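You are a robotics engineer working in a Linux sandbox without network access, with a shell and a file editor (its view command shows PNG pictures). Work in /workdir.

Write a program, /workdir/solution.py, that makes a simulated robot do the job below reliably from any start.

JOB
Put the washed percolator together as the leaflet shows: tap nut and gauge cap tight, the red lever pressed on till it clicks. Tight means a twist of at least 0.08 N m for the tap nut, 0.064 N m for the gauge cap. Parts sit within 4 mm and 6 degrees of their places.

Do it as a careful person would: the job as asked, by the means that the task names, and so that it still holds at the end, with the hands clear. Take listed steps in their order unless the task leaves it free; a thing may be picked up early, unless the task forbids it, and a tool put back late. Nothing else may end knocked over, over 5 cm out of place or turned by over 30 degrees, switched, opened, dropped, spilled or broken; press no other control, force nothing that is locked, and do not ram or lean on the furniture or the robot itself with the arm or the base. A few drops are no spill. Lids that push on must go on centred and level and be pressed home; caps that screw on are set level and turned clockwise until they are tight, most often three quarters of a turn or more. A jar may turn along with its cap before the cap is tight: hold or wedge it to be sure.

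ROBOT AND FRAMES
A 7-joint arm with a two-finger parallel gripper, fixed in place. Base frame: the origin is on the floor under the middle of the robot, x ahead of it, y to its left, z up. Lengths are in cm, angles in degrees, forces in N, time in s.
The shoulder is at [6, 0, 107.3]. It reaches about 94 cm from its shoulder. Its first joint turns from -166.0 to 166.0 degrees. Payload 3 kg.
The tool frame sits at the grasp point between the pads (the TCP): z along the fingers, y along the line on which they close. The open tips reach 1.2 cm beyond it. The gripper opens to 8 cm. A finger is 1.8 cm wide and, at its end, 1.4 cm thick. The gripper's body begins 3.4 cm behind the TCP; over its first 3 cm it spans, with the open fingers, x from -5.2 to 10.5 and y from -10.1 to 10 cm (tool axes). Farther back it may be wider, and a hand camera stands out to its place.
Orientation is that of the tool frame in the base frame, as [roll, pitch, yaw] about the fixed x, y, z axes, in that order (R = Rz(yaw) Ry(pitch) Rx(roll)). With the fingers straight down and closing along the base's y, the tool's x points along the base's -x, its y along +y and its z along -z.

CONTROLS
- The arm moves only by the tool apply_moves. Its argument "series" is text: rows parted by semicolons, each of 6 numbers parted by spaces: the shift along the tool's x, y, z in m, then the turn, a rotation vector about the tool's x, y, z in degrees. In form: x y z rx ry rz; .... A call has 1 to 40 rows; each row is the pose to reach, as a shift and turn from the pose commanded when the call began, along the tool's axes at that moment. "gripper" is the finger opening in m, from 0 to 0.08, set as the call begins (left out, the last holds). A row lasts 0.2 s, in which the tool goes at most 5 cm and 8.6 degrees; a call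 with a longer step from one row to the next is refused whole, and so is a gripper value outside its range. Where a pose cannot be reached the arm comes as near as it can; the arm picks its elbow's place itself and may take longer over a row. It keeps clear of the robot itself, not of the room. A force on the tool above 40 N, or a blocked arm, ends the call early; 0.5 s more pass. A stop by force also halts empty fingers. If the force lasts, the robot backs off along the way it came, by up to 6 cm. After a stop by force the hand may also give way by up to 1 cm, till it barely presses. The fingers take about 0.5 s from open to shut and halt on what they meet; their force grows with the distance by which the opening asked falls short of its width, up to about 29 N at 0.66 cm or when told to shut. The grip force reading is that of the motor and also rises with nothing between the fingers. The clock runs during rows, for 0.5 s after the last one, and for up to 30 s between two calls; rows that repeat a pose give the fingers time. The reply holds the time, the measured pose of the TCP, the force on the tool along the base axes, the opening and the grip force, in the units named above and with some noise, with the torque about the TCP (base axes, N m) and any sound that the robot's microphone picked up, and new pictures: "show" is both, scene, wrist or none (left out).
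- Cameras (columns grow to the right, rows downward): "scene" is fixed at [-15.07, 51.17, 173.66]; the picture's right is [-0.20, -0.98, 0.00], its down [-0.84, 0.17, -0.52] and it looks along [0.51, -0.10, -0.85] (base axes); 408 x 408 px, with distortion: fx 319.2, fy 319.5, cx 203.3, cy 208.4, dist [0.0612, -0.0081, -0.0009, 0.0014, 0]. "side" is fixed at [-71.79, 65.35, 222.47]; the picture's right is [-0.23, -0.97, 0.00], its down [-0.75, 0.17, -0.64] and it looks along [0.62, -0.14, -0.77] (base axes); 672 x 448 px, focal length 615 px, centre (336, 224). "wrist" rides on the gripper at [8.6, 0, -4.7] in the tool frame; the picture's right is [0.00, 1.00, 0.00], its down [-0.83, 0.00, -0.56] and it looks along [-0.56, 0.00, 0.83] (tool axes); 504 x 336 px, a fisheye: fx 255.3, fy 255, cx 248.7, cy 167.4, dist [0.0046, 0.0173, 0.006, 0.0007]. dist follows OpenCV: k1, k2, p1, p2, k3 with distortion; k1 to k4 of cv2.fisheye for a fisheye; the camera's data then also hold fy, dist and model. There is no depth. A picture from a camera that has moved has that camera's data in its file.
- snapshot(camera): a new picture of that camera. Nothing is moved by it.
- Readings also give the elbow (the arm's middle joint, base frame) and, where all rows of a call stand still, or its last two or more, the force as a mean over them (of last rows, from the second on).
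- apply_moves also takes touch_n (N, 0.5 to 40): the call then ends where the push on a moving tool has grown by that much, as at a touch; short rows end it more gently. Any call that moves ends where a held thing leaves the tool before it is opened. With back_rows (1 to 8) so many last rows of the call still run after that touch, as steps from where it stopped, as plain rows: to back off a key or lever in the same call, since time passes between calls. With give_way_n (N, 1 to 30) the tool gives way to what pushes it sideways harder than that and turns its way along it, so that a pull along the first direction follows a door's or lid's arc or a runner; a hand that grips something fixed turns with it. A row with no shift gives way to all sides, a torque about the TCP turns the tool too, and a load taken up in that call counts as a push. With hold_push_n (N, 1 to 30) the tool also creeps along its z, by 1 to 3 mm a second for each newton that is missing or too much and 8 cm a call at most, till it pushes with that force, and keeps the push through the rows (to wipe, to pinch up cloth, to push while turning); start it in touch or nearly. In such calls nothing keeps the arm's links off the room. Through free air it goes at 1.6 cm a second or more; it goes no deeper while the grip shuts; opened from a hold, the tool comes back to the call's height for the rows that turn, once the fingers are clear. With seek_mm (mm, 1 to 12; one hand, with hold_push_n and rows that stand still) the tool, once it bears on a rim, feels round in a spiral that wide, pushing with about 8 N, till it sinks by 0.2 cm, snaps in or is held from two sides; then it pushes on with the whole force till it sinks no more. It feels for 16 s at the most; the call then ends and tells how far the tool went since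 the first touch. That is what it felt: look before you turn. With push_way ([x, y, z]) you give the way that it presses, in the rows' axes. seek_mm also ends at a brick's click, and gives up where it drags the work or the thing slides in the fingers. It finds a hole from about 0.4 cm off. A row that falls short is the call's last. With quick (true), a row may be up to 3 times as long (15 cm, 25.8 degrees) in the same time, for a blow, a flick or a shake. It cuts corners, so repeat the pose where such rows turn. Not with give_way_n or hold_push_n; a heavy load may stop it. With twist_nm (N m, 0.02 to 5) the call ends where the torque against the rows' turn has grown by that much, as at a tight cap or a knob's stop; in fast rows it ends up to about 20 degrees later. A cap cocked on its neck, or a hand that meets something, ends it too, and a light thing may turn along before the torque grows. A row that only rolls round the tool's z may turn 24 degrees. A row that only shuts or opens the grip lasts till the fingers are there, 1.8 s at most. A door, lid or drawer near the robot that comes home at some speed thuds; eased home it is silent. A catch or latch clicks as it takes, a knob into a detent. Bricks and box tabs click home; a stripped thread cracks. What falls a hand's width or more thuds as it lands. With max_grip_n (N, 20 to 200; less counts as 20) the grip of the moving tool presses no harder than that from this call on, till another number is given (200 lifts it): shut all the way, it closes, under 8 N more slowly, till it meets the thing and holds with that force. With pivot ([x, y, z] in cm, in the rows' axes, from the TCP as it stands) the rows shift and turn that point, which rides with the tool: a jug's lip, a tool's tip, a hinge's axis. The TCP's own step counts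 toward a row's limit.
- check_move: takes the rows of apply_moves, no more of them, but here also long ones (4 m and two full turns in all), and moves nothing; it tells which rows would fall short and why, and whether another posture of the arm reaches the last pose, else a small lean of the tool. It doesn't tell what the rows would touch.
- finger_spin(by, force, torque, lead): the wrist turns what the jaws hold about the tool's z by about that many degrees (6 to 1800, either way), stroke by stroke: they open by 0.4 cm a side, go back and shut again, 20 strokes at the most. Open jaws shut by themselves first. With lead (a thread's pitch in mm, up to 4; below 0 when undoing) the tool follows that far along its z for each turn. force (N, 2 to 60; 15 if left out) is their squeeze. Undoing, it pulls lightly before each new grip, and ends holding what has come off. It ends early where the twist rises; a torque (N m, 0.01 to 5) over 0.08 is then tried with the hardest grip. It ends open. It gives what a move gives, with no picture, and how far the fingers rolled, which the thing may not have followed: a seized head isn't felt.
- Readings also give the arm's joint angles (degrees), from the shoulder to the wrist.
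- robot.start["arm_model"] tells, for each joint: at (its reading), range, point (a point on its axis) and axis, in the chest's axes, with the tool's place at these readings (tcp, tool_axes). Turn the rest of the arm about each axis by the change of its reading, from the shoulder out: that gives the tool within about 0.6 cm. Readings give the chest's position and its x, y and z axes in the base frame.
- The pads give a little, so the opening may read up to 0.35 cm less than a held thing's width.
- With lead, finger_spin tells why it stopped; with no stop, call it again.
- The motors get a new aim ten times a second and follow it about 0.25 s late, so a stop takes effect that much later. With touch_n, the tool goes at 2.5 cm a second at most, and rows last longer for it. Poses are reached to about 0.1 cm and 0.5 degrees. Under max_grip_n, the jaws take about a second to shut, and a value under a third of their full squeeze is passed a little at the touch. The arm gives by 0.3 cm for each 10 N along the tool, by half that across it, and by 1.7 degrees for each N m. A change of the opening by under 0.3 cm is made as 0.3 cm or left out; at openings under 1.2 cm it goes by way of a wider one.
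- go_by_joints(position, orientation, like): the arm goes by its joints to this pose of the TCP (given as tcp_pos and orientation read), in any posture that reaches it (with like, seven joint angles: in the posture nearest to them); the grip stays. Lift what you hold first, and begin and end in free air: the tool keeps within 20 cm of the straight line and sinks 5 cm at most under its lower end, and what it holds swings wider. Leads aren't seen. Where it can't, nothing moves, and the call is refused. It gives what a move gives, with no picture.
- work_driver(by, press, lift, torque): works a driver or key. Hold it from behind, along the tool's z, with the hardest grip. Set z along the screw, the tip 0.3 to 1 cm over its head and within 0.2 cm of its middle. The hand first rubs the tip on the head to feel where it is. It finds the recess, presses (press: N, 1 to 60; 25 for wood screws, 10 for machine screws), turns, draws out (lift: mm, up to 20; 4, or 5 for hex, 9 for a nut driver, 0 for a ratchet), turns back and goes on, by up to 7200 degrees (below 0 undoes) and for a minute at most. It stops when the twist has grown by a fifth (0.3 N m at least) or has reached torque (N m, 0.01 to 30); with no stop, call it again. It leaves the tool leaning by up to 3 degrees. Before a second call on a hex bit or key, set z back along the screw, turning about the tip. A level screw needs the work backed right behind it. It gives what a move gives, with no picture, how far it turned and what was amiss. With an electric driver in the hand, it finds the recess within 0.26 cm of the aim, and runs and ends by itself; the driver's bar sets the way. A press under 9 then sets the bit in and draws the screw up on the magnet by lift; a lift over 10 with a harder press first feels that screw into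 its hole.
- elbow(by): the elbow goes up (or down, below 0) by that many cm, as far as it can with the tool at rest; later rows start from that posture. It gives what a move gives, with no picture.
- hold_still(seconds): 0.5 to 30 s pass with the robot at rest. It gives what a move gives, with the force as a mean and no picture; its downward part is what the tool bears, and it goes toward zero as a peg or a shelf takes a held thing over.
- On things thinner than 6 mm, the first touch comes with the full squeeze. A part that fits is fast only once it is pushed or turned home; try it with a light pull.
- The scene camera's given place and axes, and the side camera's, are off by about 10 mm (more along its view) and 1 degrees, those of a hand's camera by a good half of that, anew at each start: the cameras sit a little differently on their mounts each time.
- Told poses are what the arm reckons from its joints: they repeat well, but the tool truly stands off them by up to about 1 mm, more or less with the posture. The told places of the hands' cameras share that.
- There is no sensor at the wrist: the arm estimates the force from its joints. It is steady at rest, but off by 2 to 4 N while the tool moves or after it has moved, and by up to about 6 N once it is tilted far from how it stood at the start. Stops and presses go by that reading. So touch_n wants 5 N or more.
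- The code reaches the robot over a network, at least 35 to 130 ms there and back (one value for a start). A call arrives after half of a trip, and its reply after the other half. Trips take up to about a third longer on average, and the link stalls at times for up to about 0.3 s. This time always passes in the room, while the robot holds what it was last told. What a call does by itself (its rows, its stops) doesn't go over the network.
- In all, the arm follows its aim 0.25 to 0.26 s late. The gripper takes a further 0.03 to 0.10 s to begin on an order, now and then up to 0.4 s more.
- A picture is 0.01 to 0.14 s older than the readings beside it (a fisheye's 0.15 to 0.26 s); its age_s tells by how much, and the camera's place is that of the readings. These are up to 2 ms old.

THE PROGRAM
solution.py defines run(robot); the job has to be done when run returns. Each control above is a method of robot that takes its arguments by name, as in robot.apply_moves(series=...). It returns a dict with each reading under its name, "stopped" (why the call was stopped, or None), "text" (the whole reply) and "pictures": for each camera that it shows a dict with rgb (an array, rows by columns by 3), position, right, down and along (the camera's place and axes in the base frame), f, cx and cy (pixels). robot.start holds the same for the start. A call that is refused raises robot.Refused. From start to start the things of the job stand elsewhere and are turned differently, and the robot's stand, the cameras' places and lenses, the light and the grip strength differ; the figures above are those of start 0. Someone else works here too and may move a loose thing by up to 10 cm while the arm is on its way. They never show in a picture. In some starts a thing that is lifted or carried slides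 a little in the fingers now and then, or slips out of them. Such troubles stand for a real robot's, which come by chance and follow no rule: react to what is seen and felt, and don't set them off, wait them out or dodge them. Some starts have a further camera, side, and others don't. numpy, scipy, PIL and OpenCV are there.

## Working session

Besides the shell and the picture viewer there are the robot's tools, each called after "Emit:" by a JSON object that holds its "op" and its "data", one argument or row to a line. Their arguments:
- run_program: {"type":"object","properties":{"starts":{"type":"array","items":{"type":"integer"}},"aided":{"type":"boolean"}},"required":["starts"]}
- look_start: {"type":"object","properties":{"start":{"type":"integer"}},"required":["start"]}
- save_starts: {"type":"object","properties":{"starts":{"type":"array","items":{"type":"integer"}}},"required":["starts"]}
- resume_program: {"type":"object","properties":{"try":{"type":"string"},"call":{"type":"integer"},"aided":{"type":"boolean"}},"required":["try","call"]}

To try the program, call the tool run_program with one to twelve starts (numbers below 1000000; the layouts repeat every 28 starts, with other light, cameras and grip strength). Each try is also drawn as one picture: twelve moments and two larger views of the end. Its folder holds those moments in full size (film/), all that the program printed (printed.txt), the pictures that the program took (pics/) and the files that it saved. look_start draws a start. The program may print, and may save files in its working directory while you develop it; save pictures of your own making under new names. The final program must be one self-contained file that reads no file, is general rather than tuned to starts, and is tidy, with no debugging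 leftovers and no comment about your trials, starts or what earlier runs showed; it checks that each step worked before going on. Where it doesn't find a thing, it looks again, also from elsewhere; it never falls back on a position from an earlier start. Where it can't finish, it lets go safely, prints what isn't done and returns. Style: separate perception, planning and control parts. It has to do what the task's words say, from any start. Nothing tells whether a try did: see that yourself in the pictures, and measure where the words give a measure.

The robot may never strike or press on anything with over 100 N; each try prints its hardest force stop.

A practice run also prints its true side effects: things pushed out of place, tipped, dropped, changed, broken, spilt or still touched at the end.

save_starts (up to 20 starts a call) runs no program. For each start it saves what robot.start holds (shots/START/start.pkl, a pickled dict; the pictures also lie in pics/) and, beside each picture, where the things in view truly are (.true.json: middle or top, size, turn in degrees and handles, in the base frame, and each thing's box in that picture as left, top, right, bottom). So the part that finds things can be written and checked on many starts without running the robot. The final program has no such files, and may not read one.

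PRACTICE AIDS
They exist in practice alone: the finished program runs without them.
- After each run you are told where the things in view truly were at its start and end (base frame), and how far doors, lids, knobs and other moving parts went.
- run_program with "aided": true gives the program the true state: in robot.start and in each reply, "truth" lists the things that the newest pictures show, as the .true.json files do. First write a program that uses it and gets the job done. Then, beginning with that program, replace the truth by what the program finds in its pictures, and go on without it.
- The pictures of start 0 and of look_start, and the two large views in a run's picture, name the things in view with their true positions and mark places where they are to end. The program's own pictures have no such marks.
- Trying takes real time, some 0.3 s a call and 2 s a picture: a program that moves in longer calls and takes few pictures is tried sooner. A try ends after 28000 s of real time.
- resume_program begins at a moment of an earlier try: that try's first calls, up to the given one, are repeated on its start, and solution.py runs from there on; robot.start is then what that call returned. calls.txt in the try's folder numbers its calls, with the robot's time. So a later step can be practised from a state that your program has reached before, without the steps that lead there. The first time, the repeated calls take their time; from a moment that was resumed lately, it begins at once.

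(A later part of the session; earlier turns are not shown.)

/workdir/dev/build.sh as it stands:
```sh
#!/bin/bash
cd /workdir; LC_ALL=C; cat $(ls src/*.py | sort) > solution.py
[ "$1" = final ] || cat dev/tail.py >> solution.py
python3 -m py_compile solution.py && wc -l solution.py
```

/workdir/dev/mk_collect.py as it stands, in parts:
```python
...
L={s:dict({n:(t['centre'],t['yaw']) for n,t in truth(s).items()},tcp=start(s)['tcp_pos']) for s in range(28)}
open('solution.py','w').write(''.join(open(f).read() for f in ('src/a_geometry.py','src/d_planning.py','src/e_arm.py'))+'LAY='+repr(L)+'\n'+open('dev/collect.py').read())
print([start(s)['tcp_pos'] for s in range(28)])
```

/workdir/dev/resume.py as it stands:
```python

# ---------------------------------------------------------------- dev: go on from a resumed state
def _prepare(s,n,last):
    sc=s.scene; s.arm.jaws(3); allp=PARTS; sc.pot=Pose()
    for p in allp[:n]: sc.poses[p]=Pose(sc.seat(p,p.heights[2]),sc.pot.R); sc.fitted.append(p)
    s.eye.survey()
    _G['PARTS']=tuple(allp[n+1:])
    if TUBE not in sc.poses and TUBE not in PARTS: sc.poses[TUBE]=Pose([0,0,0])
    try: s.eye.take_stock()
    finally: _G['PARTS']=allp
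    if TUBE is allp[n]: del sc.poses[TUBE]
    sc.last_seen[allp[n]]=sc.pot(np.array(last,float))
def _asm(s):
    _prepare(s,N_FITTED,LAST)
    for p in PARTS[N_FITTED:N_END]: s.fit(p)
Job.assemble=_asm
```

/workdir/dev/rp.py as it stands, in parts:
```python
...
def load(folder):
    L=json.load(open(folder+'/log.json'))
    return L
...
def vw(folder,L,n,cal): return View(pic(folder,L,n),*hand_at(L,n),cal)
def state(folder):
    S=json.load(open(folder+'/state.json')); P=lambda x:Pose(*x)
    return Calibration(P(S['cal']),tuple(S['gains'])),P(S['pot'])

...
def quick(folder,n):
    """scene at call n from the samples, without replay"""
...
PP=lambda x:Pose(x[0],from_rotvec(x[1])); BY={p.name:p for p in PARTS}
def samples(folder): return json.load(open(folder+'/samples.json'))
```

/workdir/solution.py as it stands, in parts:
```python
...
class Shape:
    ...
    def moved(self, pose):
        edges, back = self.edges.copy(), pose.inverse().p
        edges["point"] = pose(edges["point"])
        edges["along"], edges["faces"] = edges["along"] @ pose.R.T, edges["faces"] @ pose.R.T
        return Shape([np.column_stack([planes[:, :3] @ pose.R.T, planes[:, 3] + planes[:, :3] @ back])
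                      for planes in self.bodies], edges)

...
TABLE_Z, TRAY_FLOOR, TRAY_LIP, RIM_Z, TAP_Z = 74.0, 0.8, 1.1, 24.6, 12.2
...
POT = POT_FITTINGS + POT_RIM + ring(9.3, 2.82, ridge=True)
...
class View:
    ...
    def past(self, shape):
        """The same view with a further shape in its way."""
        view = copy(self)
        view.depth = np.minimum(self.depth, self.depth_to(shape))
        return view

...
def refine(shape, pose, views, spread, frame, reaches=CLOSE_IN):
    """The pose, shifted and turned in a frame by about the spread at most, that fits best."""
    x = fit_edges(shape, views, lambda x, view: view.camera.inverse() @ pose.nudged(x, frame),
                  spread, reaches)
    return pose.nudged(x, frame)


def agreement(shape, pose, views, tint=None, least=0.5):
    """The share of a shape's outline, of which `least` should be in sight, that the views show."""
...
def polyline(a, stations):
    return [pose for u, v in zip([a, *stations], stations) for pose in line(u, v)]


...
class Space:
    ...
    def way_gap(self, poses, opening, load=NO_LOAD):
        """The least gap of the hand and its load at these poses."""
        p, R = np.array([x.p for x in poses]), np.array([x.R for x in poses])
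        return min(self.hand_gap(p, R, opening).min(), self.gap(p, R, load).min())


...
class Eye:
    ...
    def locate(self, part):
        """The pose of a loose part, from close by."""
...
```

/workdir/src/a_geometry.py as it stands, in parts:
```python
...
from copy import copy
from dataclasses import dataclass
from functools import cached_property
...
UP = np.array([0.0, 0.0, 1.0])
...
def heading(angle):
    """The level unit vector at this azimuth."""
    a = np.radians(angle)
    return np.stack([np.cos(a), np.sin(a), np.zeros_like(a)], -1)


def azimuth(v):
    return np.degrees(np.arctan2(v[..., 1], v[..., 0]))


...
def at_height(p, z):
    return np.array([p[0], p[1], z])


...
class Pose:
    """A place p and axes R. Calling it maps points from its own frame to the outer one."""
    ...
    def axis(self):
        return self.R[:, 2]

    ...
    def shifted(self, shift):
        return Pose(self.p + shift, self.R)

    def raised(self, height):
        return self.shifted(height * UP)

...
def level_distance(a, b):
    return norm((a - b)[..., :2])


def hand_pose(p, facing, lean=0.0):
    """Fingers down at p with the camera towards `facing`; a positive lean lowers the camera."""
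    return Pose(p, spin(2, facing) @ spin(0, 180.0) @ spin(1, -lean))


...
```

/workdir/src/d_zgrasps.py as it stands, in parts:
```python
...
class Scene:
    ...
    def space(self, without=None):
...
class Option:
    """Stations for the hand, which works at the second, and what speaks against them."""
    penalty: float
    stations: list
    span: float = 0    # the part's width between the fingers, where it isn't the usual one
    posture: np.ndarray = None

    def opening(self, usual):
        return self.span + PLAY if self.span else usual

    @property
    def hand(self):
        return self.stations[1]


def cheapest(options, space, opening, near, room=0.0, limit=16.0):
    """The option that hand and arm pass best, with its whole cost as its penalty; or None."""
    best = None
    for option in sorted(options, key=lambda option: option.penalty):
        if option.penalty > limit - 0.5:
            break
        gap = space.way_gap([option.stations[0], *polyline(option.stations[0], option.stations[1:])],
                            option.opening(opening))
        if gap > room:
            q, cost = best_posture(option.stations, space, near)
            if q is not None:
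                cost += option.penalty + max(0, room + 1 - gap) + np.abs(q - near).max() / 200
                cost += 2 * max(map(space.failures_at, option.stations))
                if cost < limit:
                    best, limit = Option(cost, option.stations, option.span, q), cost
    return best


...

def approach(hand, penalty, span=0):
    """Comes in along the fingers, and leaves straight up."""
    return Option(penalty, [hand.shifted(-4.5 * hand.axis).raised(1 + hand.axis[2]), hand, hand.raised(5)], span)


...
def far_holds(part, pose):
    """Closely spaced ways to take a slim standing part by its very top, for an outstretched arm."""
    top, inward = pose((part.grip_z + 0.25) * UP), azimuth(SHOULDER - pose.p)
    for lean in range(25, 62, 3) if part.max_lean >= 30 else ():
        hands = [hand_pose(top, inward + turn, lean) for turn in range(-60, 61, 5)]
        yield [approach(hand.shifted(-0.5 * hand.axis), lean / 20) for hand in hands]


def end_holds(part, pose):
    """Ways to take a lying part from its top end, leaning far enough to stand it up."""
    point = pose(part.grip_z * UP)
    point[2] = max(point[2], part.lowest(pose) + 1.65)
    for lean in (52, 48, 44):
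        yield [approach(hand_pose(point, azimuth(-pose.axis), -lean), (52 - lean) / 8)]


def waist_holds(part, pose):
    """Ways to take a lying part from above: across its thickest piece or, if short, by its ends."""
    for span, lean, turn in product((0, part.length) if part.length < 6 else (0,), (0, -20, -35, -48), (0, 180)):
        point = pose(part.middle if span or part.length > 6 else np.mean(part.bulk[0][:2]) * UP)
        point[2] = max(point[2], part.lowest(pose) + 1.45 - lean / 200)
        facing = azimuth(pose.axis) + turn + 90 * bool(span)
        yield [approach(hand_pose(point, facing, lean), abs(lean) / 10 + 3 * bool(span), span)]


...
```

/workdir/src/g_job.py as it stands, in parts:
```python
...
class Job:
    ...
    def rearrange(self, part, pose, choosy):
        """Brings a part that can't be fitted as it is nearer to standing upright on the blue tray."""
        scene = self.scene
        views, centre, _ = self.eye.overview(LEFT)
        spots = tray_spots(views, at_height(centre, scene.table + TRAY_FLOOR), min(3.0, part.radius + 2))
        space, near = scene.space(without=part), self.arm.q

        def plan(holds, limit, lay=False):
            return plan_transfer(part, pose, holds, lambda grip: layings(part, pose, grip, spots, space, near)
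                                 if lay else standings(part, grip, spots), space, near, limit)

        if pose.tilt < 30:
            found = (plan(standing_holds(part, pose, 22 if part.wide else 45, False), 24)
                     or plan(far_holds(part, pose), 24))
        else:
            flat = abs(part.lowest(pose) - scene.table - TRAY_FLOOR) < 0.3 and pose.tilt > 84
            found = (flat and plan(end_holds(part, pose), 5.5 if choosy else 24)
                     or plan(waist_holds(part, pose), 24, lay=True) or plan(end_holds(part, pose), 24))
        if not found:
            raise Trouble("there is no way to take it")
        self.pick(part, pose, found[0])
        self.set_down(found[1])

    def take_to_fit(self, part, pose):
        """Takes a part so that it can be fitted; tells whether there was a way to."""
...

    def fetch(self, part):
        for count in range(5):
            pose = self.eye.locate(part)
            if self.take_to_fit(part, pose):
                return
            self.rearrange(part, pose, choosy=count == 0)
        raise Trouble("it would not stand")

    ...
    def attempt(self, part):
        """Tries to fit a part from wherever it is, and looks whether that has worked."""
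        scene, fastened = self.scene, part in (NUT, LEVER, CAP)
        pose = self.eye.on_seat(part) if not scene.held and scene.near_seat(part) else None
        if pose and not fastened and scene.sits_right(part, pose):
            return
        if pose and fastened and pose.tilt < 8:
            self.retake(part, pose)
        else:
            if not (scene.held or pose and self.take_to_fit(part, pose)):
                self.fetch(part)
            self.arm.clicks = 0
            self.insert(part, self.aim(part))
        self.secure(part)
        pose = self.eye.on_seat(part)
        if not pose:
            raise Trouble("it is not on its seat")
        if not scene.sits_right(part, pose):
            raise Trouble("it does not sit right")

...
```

```bash
cd /workdir && python3 - <<'EOF'
p='src/d_zgrasps.py'; s=open(p).read()
s=s.replace('''    span: float = 0    # the part's width between the fingers, where it isn't the usual one
''','''    span: float = 0    # the part's width between the fingers, where it isn't the usual one
    snug: float = 0    # how much less room the hand needs because it feels its way
''')
s=s.replace('''        gap = space.way_gap([option.stations[0], *polyline(option.stations[0], option.stations[1:])],
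                            option.opening(opening))
''','''        way = [option.stations[0], *polyline(option.stations[0], option.stations[1:])]
        gap = space.way_gap(way, option.opening(opening)) + option.snug
''')
s=s.replace("best, limit = Option(cost, option.stations, option.span, q), cost","best, limit = replace(option, penalty=cost, posture=q), cost")
s=s.replace('''def approach(hand, penalty, span=0):
    """Comes in along the fingers, and leaves straight up."""
    return Option(penalty, [hand.shifted(-4.5 * hand.axis).raised(1 + hand.axis[2]), hand, hand.raised(5)], span)
''','''def approach(hand, penalty, **more):
    """Comes in along the fingers, and leaves straight up."""
    return Option(penalty, [hand.shifted(-4.5 * hand.axis).raised(1 + hand.axis[2]), hand, hand.raised(5)], **more)
''')
s=s.replace("abs(lean) / 10 + 3 * bool(span), span)]","abs(lean) / 10 + 3 * bool(span), span=span)]")
s=s.replace('''def end_holds(part, pose):''','''def rim_holds(part, pose, pot):
    """Ways to pinch the tip of a part that leans on the pot's wall, with the hand down on the rim."""
    way = azimuth(pose(part.length * UP) - pot.p)
    point = at_height(pot.p + 8.25 * heading(way), pot.p[2] + RIM_Z - 3.6)
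    for turn in (0, -6, 6, -12, 12):
        yield [approach(hand_pose(point, way + 180 + turn), abs(turn) / 2, snug=1.0)]


def end_holds(part, pose):''')
open(p,'w').write(s)
p='src/a_geometry.py'; s=open(p).read()
s=s.replace("from dataclasses import dataclass","from dataclasses import dataclass, replace"); open(p,'w').write(s)
p='src/g_job.py'; s=open(p).read()
s=s.replace('''                     or plan(far_holds(part, pose), 24))
        else:
''','''                     or plan(far_holds(part, pose), 24))
        elif level_distance(pose.p, scene.pot.p) < 5:
            found = plan(rim_holds(part, pose, scene.pot), 24)
        else:
''')
s=s.replace('''    def fetch(self, part):
        for count in range(5):
            pose = self.eye.locate(part)
            if self.take_to_fit(part, pose):
                return
            self.rearrange(part, pose, choosy=count == 0)
''','''    def fetch(self, part, seen):
        """Ends with the part in the fingers, ready to be fitted; `seen` is its pose, if just seen."""
        for count in range(5):
            pose = seen if seen and count == 0 else self.eye.locate(part)
            if self.take_to_fit(part, pose):
                return
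            self.rearrange(part, pose, choosy=count == 0)
''')
s=s.replace('''            if not (scene.held or pose and self.take_to_fit(part, pose)):
                self.fetch(part)
''','''            if not scene.held:
                self.fetch(part, pose)
''')
open(p,'w').write(s)
EOF
head -30 src/a_geometry.py; dev/build.sh; cat dev/resume.py >> solution.py; echo 'N_FITTED,N_END,LAST=5,6,(0,0,25)' >> solution.py
cat > dev/t9.py <<'EOF'
exec(open('/workdir/dev/rp.py').read())
for f in sys.argv[1:]:
  f='runs/'+f; L=load(f); cal,_=state(f); out=[]
  for s in samples(f):
    part=BY[s['part']]
    if s['kind']=='sight_held' and not part.site.any():
        job=quick(f,s['ns'][0]); sc=job.scene; v=vw(f,L,s['ns'][0],cal); held=v.hand@PP(s['pose'])
        if level_distance(held.p,sc.pot.p)>3: continue
        v=v.past(part.shape.moved(held)); r=[]
        shape=POT.moved(sc.pot)
        for d in ((0,0),(0.4,0.3),(2,1),(-3,4)):
            sh=shape.moved(Pose([*d,0])); seen=refine(sh,Pose(),[v],(0.15,0.15,0.02,1e-3,1e-3,1e-3),Pose())
            r.append('%.2f'%agreement(sh,seen,[v],least=0.05)+(' (%.2f %.2f)'%tuple(seen.p[:2]+d) if d[0] in(0,.4) else ''))
        out.append(part.name.split()[1]+' '+' '.join(r))
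  print(f[5:],' | '.join(out),flush=True)
EOF
(timeout 550 python3 dev/t9.py 025_start29 025_start31 025_start32 > /tmp/a.txt 2>&1 & timeout 550 python3 dev/t9.py 025_start34 025_start38 025_start55 > /tmp/b.txt 2>&1; wait); cat /tmp/a.txt /tmp/b.txt
```

```text
"""Puts the percolator together: tap, sight gauge, pump, basket, plate and lid.

Lengths are in cm, angles in degrees, forces in N. The file has four parts: the shapes of
the things, perception (hand camera), planning (arm model) and control (moves and job steps).
"""
from contextlib import suppress
from copy import copy
from dataclasses import dataclass, replace
from functools import cached_property
from itertools import product

import cv2
import numpy as np
from scipy import ndimage
from scipy.spatial import ConvexHull
from scipy.spatial.transform import Rotation

# ======================================================================================
# Geometry
# ======================================================================================

UP = np.array([0.0, 0.0, 1.0])


class Trouble(Exception):
    """A step did not go as it should."""


def norm(v):
    return np.linalg.norm(v, axis=-1)
1848 solution.py
025_start29 stem 0.58 (0.04 0.02) 0.53 (0.14 0.06) 0.25 0.16 | basket 0.55 (0.02 0.00) 0.41 (0.34 0.33) 0.44 0.21 | plate 0.50 (0.03 -0.11) 0.36 (0.35 0.30) 0.19 0.08 | lid 0.00 (0.00 0.00) 0.00 (0.40 0.30) 0.00 0.00
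025_start31 stem 0.73 (0.08 -0.02) 0.69 (0.14 0.03) 0.28 0.04 | basket 0.53 (0.02 -0.04) 0.44 (0.44 0.32) 0.18 0.15 | plate 0.41 (0.04 0.00) 0.35 (0.37 0.30) 0.22 0.02 | lid 0.00 (0.00 0.00) 0.00 (0.40 0.30) 0.00 0.09
025_start32 stem 0.61 (-0.06 -0.02) 0.35 (0.22 0.14) 0.21 0.07 | basket 0.42 (-0.07 -0.01) 0.30 (0.37 0.34) 0.28 0.09 | plate 0.37 (-0.09 0.05) 0.31 (0.27 0.24) 0.15 0.05 | lid 0.24 (-0.02 0.03) 0.25 (0.39 0.26) 0.38 0.00
025_start34 stem 0.59 (0.02 -0.00) 0.36 (0.31 0.25) 0.26 0.09 | basket 0.36 (-0.09 -0.05) 0.25 (0.44 0.27) 0.18 0.19 | plate 0.57 (0.01 0.05) 0.34 (0.30 0.25) 0.15 0.13 | lid 0.00 (0.00 0.00) 0.00 (0.40 0.30) 0.00 0.00
025_start38 stem 0.52 (0.12 0.12) 0.51 (0.20 0.15) 0.20 0.12 | basket 0.52 (0.02 0.07) 0.34 (0.35 0.31) 0.32 0.03 | plate 0.37 (-0.02 0.05) 0.25 (0.34 0.32) 0.22 0.04 | lid 0.00 (0.00 0.00) 0.00 (0.40 0.30) 0.00 0.02
025_start55 stem 0.62 (0.07 0.03) 0.60 (0.12 0.07) 0.23 0.11 | basket 0.49 (0.02 0.04) 0.38 (0.43 0.36) 0.36 0.03 | plate 0.46 (-0.03 0.01) 0.34 (0.35 0.25) 0.22 0.22 | lid 0.31 (-0.05 0.13) 0.35 (0.31 0.33) 0.22 0.00
```

Emit:
{"op": "resume_program", "data": {
  "try": "025_start28",
  "call": 305,
  "aided": true
}}

```text
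start 28: the program ran to its end; ended at 1171 s after 144 calls; force stops 0; side effects: none; picture: runs/028_start28/film.png
truly, at the start (base frame, cm): percolator middle [48.0, 37.4, 86.3], turned -45.0 degrees; tap plunger middle [5.5, 53.4, 77.2], turned -120.0 degrees; sight tube middle [55.0, 12.6, 83.1], turned -44.0 degrees; pump stem middle [88.4, 32.8, 81.6], turned 115.0 degrees; filter basket middle [69.5, 23.3, 77.3], turned -44.0 degrees; spreader plate middle [66.6, 4.9, 75.8], turned -44.0 degrees; percolator lid middle [26.9, 60.1, 77.4], turned -40.0 degrees; tap nut middle [12.2, 52.9, 75.7], turned -81.0 degrees; tap lever middle [20.3, 47.2, 75.8], turned 4.0 degrees; gauge cap middle [23.3, 44.1, 76.3], turned -27.0 degrees; teal parts tray middle [68.0, 13.9, 75.9], turned -44.0 degrees
truly, at the end (base frame, cm): percolator middle [48.0, 37.3, 86.3], turned -45.0 degrees; sight tube middle [51.0, 26.8, 91.9], turned 4.0 degrees; pump stem middle [55.1, 38.7, 89.0], turned 98.0 degrees; filter basket middle [69.5, 23.3, 77.3], turned -44.0 degrees; spreader plate middle [66.6, 4.9, 75.8], turned -44.0 degrees; percolator lid middle [26.9, 60.1, 77.4], turned -40.0 degrees; tap nut middle [38.6, 28.0, 86.1], turned 3.0 degrees; tap lever middle [38.6, 28.0, 89.4], turned -45.0 degrees; gauge cap middle [51.0, 26.8, 99.2], turned -55.0 degrees; teal parts tray middle [68.0, 13.9, 75.9], turned -44.0 degrees
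pump stem: the fingers met something on the way to it
pump stem: the fingers met something on the way to it
pump stem: the fingers met something on the way to it
pump stem: the fingers met something on the way to it
pump stem: the fingers met something on the way to it
pump stem: the fingers met something on the way to it
pump stem: the fingers met something on the way to it
Stopped: the pump stem could not be fitted. Not done: pump stem, filter basket, spreader plate, percolator lid
```

```bash
cd /workdir; ls; wc -l src/*; ls runs | tail -20; cat dev/tf.sh; cat dev/build.sh
```

```text
__pycache__
dev
pics
runs
shots
solution.py
src
start0
view
  132 src/a_geometry.py
  186 src/b_shapes.py
  388 src/c_vision.py
  267 src/d_planning.py
  250 src/d_zgrasps.py
  100 src/e_arm.py
  159 src/f_eye.py
  268 src/g_job.py
 1750 total
023_start21
023_start23
023_start25
023_start26
024_start26
025_start26
025_start28
025_start29
025_start31
025_start32
025_start33
025_start34
025_start35
025_start38
025_start44
025_start47
025_start55
026_start28
027_start28
028_start28
#!/bin/bash
# tf.sh folder [from-pattern] [to-pattern]
awk -v a="${2:-fit}" -v b="${3:-ZZZ}" '$0~a{p=1} p&&$0~b{exit} p' $1/trace.txt | grep -v 'finger by=.*w[0-9.]* *$' | grep -v '> aim\|> insert\|> pick\|= confirm' | sed 's/apply_ //; s/ force=.* lead=3//; s/the twist at the wrist rose to the torque asked for/TWIST/; s/touch_n/t/; s/gripper/g/; s/^ *//' | cut -c1-150
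#!/bin/bash
cd /workdir; LC_ALL=C; cat $(ls src/*.py | sort) > solution.py
[ "$1" = final ] || cat dev/tail.py >> solution.py
python3 -m py_compile solution.py && wc -l solution.py
```

```bash
cd /workdir; cat src/g_job.py
```

```text
# ======================================================================================
# Control: the job
# ======================================================================================

TOUCH, PRESS = 8.0, 30.0
TIGHT_TWIST, PITCH = 0.14, 3.0    # N m, and mm for each turn
ATTEMPTS = 7
SEARCH = [np.zeros(3)] + [radius * heading(way) for radius, count in ((0.12, 5), (0.26, 8))
                          for way in np.arange(count) * 360 / count]


class Job:
    """The leaflet's steps."""

    def __init__(self, robot):
        self.robot, self.arm, self.scene = robot, Arm(robot), Scene()
        self.eye = Eye(robot, self.arm, self.scene)
        self.grip = None      # the held part's pose in the hand's frame
        self.source = None    # the way to set it back where it was taken

    # Taking and setting down

    def hold(self, part, grip):
        self.scene.held, self.grip = part, grip
        self.arm.load = moved_balls(balls(part), grip) if part else NO_LOAD

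    def grasp(self, part, pose, take):
        arm, opening = self.arm, take.opening(part.opening)
        space = self.scene.space(without=part)
        self.scene.unlucky.append(take.hand)
        arm.jaws(opening)
        arm.travel(take.stations, space)
        seen = self.eye.confirm(part, pose)
        before, hand = (station.shifted(seen.p - pose.p) for station in take.stations[:2])
        arm.settle(before)
        if arm.feel(hand, TOUCH) > (0.35 if pose.tilt < 30 else 1.2):
            arm.go(before, step=1.2)
            raise Trouble("the fingers met something on the way to it")
        grip = arm.pose.inverse() @ seen
        arm.jaws(0)
        if min(abs(arm.width + 0.1 - width) for width in (*part.widths, opening - PLAY)) > 0.3:
            arm.jaws(opening)
            arm.go(before, step=1.2)
            raise Trouble("the fingers missed it")
        self.scene.unlucky.pop()
        del self.scene.poses[part]
        self.source = Option(0, [arm.pose.raised(5), arm.pose, before])
        self.hold(part, grip if take.span else centred(grip))

    def pick(self, part, pose, take):
        self.grasp(part, pose, take)
        self.arm.go(self.arm.pose.raised(5), step=1.2)
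        self.check_hold()

    def check_hold(self):
        """Notes how the held part now sits in the fingers; returns the view past it."""
        part, view = self.scene.held, self.eye.view()
        if self.arm.width < min(part.widths) / 2:
            raise Trouble("it slipped out of the fingers")
        self.hold(part, sight_held(part, view, self.grip).pose)
        return view.past(part.shape.moved(view.hand @ self.grip))

    def let_go(self):
        self.scene.poses[self.scene.held] = self.arm.pose @ self.grip
        self.hold(None, None)
        self.arm.jaws(self.arm.width + PLAY)

    def set_down(self, put):
        self.arm.travel(put.stations, self.scene.space())
        self.arm.feel(put.hand.raised(0.05), TOUCH)
        self.let_go()
        self.arm.go(put.stations[2], step=1.2)

    def rearrange(self, part, pose, choosy):
        """Brings a part that can't be fitted as it is nearer to standing upright on the blue tray."""
        scene = self.scene
        views, centre, _ = self.eye.overview(LEFT)
        spots = tray_spots(views, at_height(centre, scene.table + TRAY_FLOOR), min(3.0, part.radius + 2))
        space, near = scene.space(without=part), self.arm.q

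        def plan(holds, limit, lay=False):
            return plan_transfer(part, pose, holds, lambda grip: layings(part, pose, grip, spots, space, near)
                                 if lay else standings(part, grip, spots), space, near, limit)

        if pose.tilt < 30:
            found = (plan(standing_holds(part, pose, 22 if part.wide else 45, False), 24)
                     or plan(far_holds(part, pose), 24))
        elif level_distance(pose.p, scene.pot.p) < 5:
            found = plan(rim_holds(part, pose, scene.pot), 24)
        else:
            flat = abs(part.lowest(pose) - scene.table - TRAY_FLOOR) < 0.3 and pose.tilt > 84
            found = (flat and plan(end_holds(part, pose), 5.5 if choosy else 24)
                     or plan(waist_holds(part, pose), 24, lay=True) or plan(end_holds(part, pose), 24))
        if not found:
            raise Trouble("there is no way to take it")
        self.pick(part, pose, found[0])
        self.set_down(found[1])

    def take_to_fit(self, part, pose):
        """Takes a part so that it can be fitted; tells whether there was a way to."""
        if pose.tilt < 30:
            holds = standing_holds(part, pose, part.max_lean, True)
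        else:
            holds = end_holds(part, pose) if part.max_lean > 40 else []
        plan = plan_transfer(part, pose, holds, lambda grip: seatings(self.scene, part, grip),
                             self.scene.space(without=part), self.arm.q)
        if plan:
            self.pick(part, pose, plan[0])
        return bool(plan)

    def retake(self, part, pose):
        """Takes hold of a part again that stands on its seat, and leaves it there."""
        take = cheapest(retakes(self.scene, part, pose), self.scene.space(without=part), part.opening, self.arm.q)
        if not take:
            raise Trouble("there is no way to take it again")
        self.grasp(part, pose, take)

    def fetch(self, part, seen):
        """Ends with the part in the fingers, ready to be fitted; `seen` is its pose, if just seen."""
        for count in range(5):
            pose = seen if seen and count == 0 else self.eye.locate(part)
            if self.take_to_fit(part, pose):
                return
            self.rearrange(part, pose, choosy=count == 0)
        raise Trouble("it would not stand")

    # Fitting

    def aim(self, part):
        """Carries the held part over its seat; returns the hand's pose that sets it there."""
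        scene, arm = self.scene, self.arm
        space = scene.space()
        put = cheapest(seatings(scene, part, self.grip), space, part.opening, arm.q)
        if not put:
            raise Trouble("there is no way to its seat")
        foot = (put.hand @ self.grip).p
        arm.travel(put.stations, space)
        view = self.check_hold()
        if part.site.any():
            foot = foot + seat_shift(scene.assembly().around(foot, 3), view)
        return placing(self.grip, foot, facing_of(put.hand))

    def insert(self, part, goal):
        """Lowers the held part to the goal, trying round about wherever it is held up."""
        arm, height = self.arm, part.heights[0] - part.heights[1] + 0.5
        arm.go(goal.raised(height))
        tries = iter(SEARCH)
        while (offset := next(tries, None)) is not None:
            arm.settle(goal.shifted(offset).raised(height))
            left = arm.feel(goal.shifted(offset), TOUCH, slow=1.2)
            if left < 0.5:
                return
            if left < height - 1.5:
                goal, tries = goal.shifted(offset), iter(SEARCH[1:])
            height = left + 0.4
            arm.go(arm.pose.raised(0.5))
        raise Trouble("it does not go on")

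    def screw(self, part, stroke):
        """Turns the held part clockwise until the twist has risen twice in a row."""
        arm, tight = self.arm, 0
        if "changed" not in arm.stopped:
            arm.feel(arm.pose.raised(-0.8), TOUCH, slow=1)
        start, self.scene.poses[part] = arm.pose, arm.pose @ self.grip
        thread = np.clip((start @ self.grip).p[2] - self.scene.seat(part, part.heights[2])[2], 0, 0.6)
        self.hold(None, None)
        for turned_by in np.arange(stroke, 1300, stroke):
            arm.note(self.robot.finger_spin(by=stroke, force=22, torque=TIGHT_TWIST, lead=PITCH))
            if arm.width < part.widths[0]:
                raise Trouble("the fingers lost it")
            tight = tight + 1 if "twist" in arm.stopped else 0
            arm.go(start.raised(-min(thread, turned_by / 360 * PITCH / 10)))
            if tight == 2:
                return
        raise Trouble("it does not get tight")

    def press(self, force):
        """Presses the held part down, and eases off again."""
        self.arm.feel(self.arm.pose.raised(-1.8), force, slow=2)
        self.arm.go(self.arm.pose.raised(0.1))

    def secure(self, part):
        """Makes fast the part that is held on its seat, and leaves it."""
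        arm = self.arm
        if part in (NUT, CAP):
            self.screw(part, STROKE if part is NUT else 120)
        else:
            if part in (LEVER, LID):
                self.press(PRESS if part is LEVER else 2 * TOUCH)
            self.let_go()
        if part is LEVER and not arm.clicks:
            raise Trouble("it did not click")
        arm.go(arm.pose.raised(4), step=1.2)

    def attempt(self, part):
        """Tries to fit a part from wherever it is, and looks whether that has worked."""
        scene, fastened = self.scene, part in (NUT, LEVER, CAP)
        pose = self.eye.on_seat(part) if not scene.held and scene.near_seat(part) else None
        if pose and not fastened and scene.sits_right(part, pose):
            return
        if pose and fastened and pose.tilt < 8:
            self.retake(part, pose)
        else:
            if not scene.held:
                self.fetch(part, pose)
            self.arm.clicks = 0
            self.insert(part, self.aim(part))
        self.secure(part)
        pose = self.eye.on_seat(part)
        if not pose:
            raise Trouble("it is not on its seat")
        if not scene.sits_right(part, pose):
            raise Trouble("it does not sit right")

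    def recover(self):
        """Notes whether the part is still held, and lifts the hand away."""
        arm, scene = self.arm, self.scene
        if scene.held and arm.width < min(scene.held.widths) / 2:
            scene.last_seen[scene.held] = arm.pose.p
            self.hold(None, None)
        arm.rows(line(arm.pose, above(arm.pose, arm.pose.p[2] + 4), 1.2))

    def fit(self, part):
        """Fits a part; after a mishap it goes on from what it then sees."""
        stuck = 0
        for _ in range(ATTEMPTS):
            try:
                if stuck > 1:
                    self.set_down(self.source)
                    self.eye.survey()
                self.attempt(part)
                return self.scene.fitted.append(part)
            except Trouble as trouble:
                print(f"{part.name}: {trouble}")
                self.recover()
                stuck = stuck + 1 if self.scene.held else 0
        raise Trouble(f"the {part.name} could not be fitted")

    def assemble(self):
        self.eye.survey()
        self.eye.take_stock()
        for part in PARTS:
            self.fit(part)

    def give_up(self):
        """Sets what is held back where it was taken, if need be straight over the pot, and lifts the hand."""
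        arm, scene = self.arm, self.scene
        with suppress(Trouble):
            if scene.held:
                self.set_down(self.source)
        with suppress(Trouble):
            if scene.held:
                height = max(arm.pose.p[2], scene.table + RIM_Z + scene.held.length + 6)
                arm.rows(polyline(arm.pose, [above(x, height) for x in (arm.pose, self.source.hand)]))
                arm.feel(self.source.stations[0], TOUCH)
                arm.feel(self.source.hand, TOUCH)
                self.let_go()
            self.recover()


def run(robot):
    job = Job(robot)
    try:
        job.assemble()
        print("The percolator is put together.")
    except Trouble as trouble:
        job.give_up()
        print(f"Stopped: {trouble}. Not done:", ", ".join(p.name for p in PARTS if p not in job.scene.fitted))
```

```bash
cd /workdir; cat src/d_zgrasps.py
```

```text
# ======================================================================================
# Planning: what is known of the table, where to look from, and how to take and set a part
# ======================================================================================

LEFT, FRONT, RIGHT = 1, 0, -1
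# For each side of the pot: its middle in the pot's frame, its reach, and the camera's distance.
SIDES = {LEFT: ((11, -31, 0), 26, 34), FRONT: ((14, 0, 0), 22, 36), RIGHT: ((-2, 32, 0), 30, 40)}
# Posts in the pot's frame: wall, tap and its pipe, gauge and its bracket, handles, and the
# stretch of table with the leaflet, which the arm stays out of.
POT_POSTS = np.array([(0, 0, 9.7, 10.1, RIM_Z), (*TAP[:2], 0, 1.65, TAP_Z), (13.5, 0, 0, 1.5, 11.4),
                      (*GAUGE[:2], 0, 1.2, RIM_Z), (*(0.83 * GAUGE[:2]), 0, 1.2, RIM_Z - 0.6),
                      *((x, y, 0, 1.9, 22.5) for x in (-2.2, 0, 2.2) for y in (-12.2, 12.2)),
                      (-52, -31, 0, 32, 34)])
STROKE = 44.0    # the hand turns this far beside the pot's wall


def balls(part):
    """Balls (x, y, z, radius) that cover a part, in its own frame."""
    cover = []
    for bottom, top, radius in part.bulk:
        size = min(radius, 1.1)
        ends = np.clip([bottom + size / 2, top - size / 2], bottom, top)
        for z in np.linspace(*ends, int((top - bottom) / 1.5) + 2):
            rim = (radius - size) * (spokes(0)[::2 if radius > 3 else 7] if radius > size else AXIS[None])
            cover += [(x, y, z, size) for x, y, _ in rim]
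    return np.array(cover)


def moved_balls(cover, pose):
    return np.column_stack([pose(cover[:, :3]), cover[:, 3]])


class Scene:
    """Where the pot and the parts were last seen, and which parts are fitted."""

    def __init__(self):
        self.pot, self.held = None, None
        self.poses, self.last_seen, self.fitted, self.fixtures, self.unlucky = {}, {}, [], [], []

    @property
    def table(self):
        return self.pot.p[2]

    @property
    def front(self):
        return azimuth(self.pot.R[:, 0])

    def move_pot(self, pot):
        for part in self.fitted:
            self.poses[part] = pot @ self.pot.inverse() @ self.poses[part]
        self.pot = pot

    def seat(self, part, height):
        """The place of a part's foot at a height on its way home."""
        if part in (BASKET, PLATE):
            return at_height(self.poses[STEM](STEM.length * UP), self.table + height)
        return self.pot(part.site + height * UP)

    def near_seat(self, part):
        """Whether a part was up by its seat when it was last seen or held."""
        place = self.poses[part].p if part in self.poses else self.last_seen.get(part, SHOULDER)
        return place[2] > self.table + 5 and level_distance(place, self.pot(part.site)) < 10

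    def sits_right(self, part, pose):
        off = pose(part.middle) - part.middle - self.seat(part, part.heights[2])
        return norm(off[:2]) < 0.35 and abs(off[2]) < 0.3 and pose.tilt < 4

    def with_parts(self, shape):
        """A shape in the pot's frame together with the parts that are fitted."""
        return sum((part.shape.moved(self.pot.inverse() @ self.poses[part]) for part in self.fitted), shape)

    def assembly(self):
        return self.with_parts(POT).moved(self.pot)

    def open_spots(self, part, centre, reach, step):
        """Spots at the heights of table and tray that neither the pot nor another part takes."""
        spots = grid(at_height(centre, self.table), reach, step, (0, TRAY_FLOOR))
        free = level_distance(spots, self.pot.p) > 10
        for other, pose in self.poses.items():
            if other.radius > part.radius and pose.tilt < 30:
                free &= level_distance(spots, pose.p) > other.radius
        return spots[free]

    def space(self, without=None):
        posts = [(*self.pot([x, y, 0])[:2], inner, outer, self.table + top)
                 for x, y, inner, outer, top in POT_POSTS] + self.fixtures
        for part, pose in self.poses.items():
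            if part is without:
                continue
            if pose.tilt < 5:
                posts += [(*pose(top * UP)[:2], 0, radius, pose.p[2] + top) for _, top, radius in part.bulk]
            else:
                posts += [(x, y, 0, r, z + r) for x, y, z, r in moved_balls(balls(part), pose)]
        unseen = [part.length for part in PARTS if part not in self.poses and part is not self.held]
        return Space(self.table + TRAY_LIP + max(unseen, default=0), posts, self.unlucky)


@dataclass
class Option:
    """Stations for the hand, which works at the second, and what speaks against them."""
    penalty: float
    stations: list
    span: float = 0    # the part's width between the fingers, where it isn't the usual one
    snug: float = 0    # how much less room the hand needs because it feels its way
    posture: np.ndarray = None

    def opening(self, usual):
        return self.span + PLAY if self.span else usual

    @property
    def hand(self):
        return self.stations[1]


def cheapest(options, space, opening, near, room=0.0, limit=16.0):
    """The option that hand and arm pass best, with its whole cost as its penalty; or None."""
    best = None
    for option in sorted(options, key=lambda option: option.penalty):
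        if option.penalty > limit - 0.5:
            break
        way = [option.stations[0], *polyline(option.stations[0], option.stations[1:])]
        gap = space.way_gap(way, option.opening(opening)) + option.snug
        if gap > room:
            q, cost = best_posture(option.stations, space, near)
            if q is not None:
                cost += option.penalty + max(0, room + 1 - gap) + np.abs(q - near).max() / 200
                cost += 2 * max(map(space.failures_at, option.stations))
                if cost < limit:
                    best, limit = replace(option, penalty=cost, posture=q), cost
    return best


def viewpoints(mount, target, distance, facing, lean, screen):
    """Hand poses from which the camera looks at a target that the screen doesn't hide."""
    for extra, more_lean, turn in product((0, 3, 6, 10, 15), (0, 15, -15, 30, -30), (0, -20, 20, -45, 45)):
        hand = hand_pose(AXIS, facing + turn, lean + more_lean)
        hand = hand.shifted(target - (hand @ mount)((distance + extra) * UP))
        camera = hand @ mount
        if screen.entry(camera.p, camera.axis) > distance + extra - 2:
            yield Option(extra / 3 + abs(more_lean) / 20 + abs(turn) / 20, [hand])


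def approach(hand, penalty, **more):
    """Comes in along the fingers, and leaves straight up."""
    return Option(penalty, [hand.shifted(-4.5 * hand.axis).raised(1 + hand.axis[2]), hand, hand.raised(5)], **more)


def standing_holds(part, pose, max_lean, keyed):
    """Lists of ways to take a standing part; all in one list give the same hold on it."""
    facings = range(0, 360, 15 if part.round else 180 if keyed else 90)
    for lean, short in product((0, -5, 5, -10, 10, -15, 15, -22, 22, -30, 30, -37, 37, -45, 45), (0, 0.5)):
        if abs(lean) <= max_lean and (abs(lean) >= 22 or not short):
            hands = [pose @ hand_pose((part.grip_z + short / 2) * UP, facing, lean) for facing in facings]
            yield [approach(hand.shifted(-short * hand.axis), abs(lean) / 8 + 4 * short) for hand in hands]


def far_holds(part, pose):
    """Closely spaced ways to take a slim standing part by its very top, for an outstretched arm."""
    top, inward = pose((part.grip_z + 0.25) * UP), azimuth(SHOULDER - pose.p)
    for lean in range(25, 62, 3) if part.max_lean >= 30 else ():
        hands = [hand_pose(top, inward + turn, lean) for turn in range(-60, 61, 5)]
        yield [approach(hand.shifted(-0.5 * hand.axis), lean / 20) for hand in hands]


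def rim_holds(part, pose, pot):
    """Ways to pinch the tip of a part that leans on the pot's wall, with the hand down on the rim."""
    way = azimuth(pose(part.length * UP) - pot.p)
    point = at_height(pot.p + 8.25 * heading(way), pot.p[2] + RIM_Z - 3.6)
    for turn in (0, -6, 6, -12, 12):
        yield [approach(hand_pose(point, way + 180 + turn), abs(turn) / 2, snug=1.0)]


def end_holds(part, pose):
    """Ways to take a lying part from its top end, leaning far enough to stand it up."""
    point = pose(part.grip_z * UP)
    point[2] = max(point[2], part.lowest(pose) + 1.65)
    for lean in (52, 48, 44):
        yield [approach(hand_pose(point, azimuth(-pose.axis), -lean), (52 - lean) / 8)]


def waist_holds(part, pose):
    """Ways to take a lying part from above: across its thickest piece or, if short, by its ends."""
    for span, lean, turn in product((0, part.length) if part.length < 6 else (0,), (0, -20, -35, -48), (0, 180)):
        point = pose(part.middle if span or part.length > 6 else np.mean(part.bulk[0][:2]) * UP)
        point[2] = max(point[2], part.lowest(pose) + 1.45 - lean / 200)
        facing = azimuth(pose.axis) + turn + 90 * bool(span)
        yield [approach(hand_pose(point, facing, lean), abs(lean) / 10 + 3 * bool(span), span=span)]


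def placing(grip, foot, facing, ease=0.0):
    """The hand's pose that stands a held part on its foot, short of upright by `ease`."""
    R = spin(2, facing - facing_of(grip.inverse())) @ grip.R.T @ spin(1, ease)
    return Pose(foot - R @ grip.p, R)


def seat_facings(part):
    """How the hand may be turned from the pot's front as it works on a part's seat."""
    return {NUT: [STROKE / 2], LEVER: [0, 180]}.get(part, range(0, 360, 15))


def retakes(scene, part, pose):
    """Ways to take hold of a part again that stands on its seat."""
    for facing in seat_facings(part):
        yield approach(hand_pose(pose(part.grip_z * UP), scene.front + facing), 0)


def seatings(scene, part, grip):
    """Ways to bring a held part down on its seat."""
    entry, release, _ = part.heights
    for drop, facing in product(np.arange(0, part.max_drop + 0.1, 0.3), seat_facings(part)):
        hand = placing(grip, scene.seat(part, release + drop), scene.front + facing)
        stations = [hand.raised(max(entry, 0 if part.site.any() else RIM_Z - 1) + 3 - release - drop), hand]
        if part is NUT:
            stations.append(Pose(hand.p, hand.R @ spin(2, STROKE)).raised(-0.7))
        yield Option(2 * drop, stations + stations[:1])


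def standings(part, grip, spots):
    """Ways to stand a held part on one of the spots; a squat one rights itself from a tilt."""
    leans = angle_between(-grip.axis, UP) > 30 and part.length < 6
    for (rank, spot), facing, ease in product(enumerate(spots), range(0, 360, 30), (0, 4, 8, 12) if leans else (0,)):
        hand = placing(grip, spot, facing, ease)
        hand = hand.raised(spot[2] - part.lowest(hand @ grip))
        yield Option(rank / 8 + ease / 3, [hand.raised(4), hand, hand.shifted(-4 * hand.axis).raised(1)])


def layings(part, pose, grip, spots, space, near):
    """Ways to lay a part that was taken at a pose on one of the spots, ready to be taken by its end."""
    for (rank, spot), way in product(enumerate(spots[:4]), range(0, 360, 30)):
        R = spin(2, way) @ spin(1, part.lying[0][0])
        rest = Pose(spot + part.resting(R), R)
        after = cheapest(sum(end_holds(part, rest), []), space, part.opening, near, limit=8)
        if after:
            R = spin(2, way - azimuth(pose.axis)) @ pose.R
            hand = Pose(spot + part.resting(R), R) @ grip.inverse()
            yield Option(rank / 8 + after.penalty, [hand.raised(4), hand, hand.raised(4)])


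def plan_transfer(part, pose, holds, places, space, near, limit=24.0):
    """The best pair of options to take a part with one of the holds and to set it; or None."""
    best = None
    for options in sorted(holds, key=lambda options: options[0].penalty):
        take = cheapest(options, space, part.opening, near, limit=min(limit, 16))
        put = take and cheapest(places(take.hand.inverse() @ pose), space, take.opening(part.opening),
                                take.posture, limit=limit - take.penalty)
        if put:
            best, limit = (take, put), take.penalty + put.penalty
    return best
```

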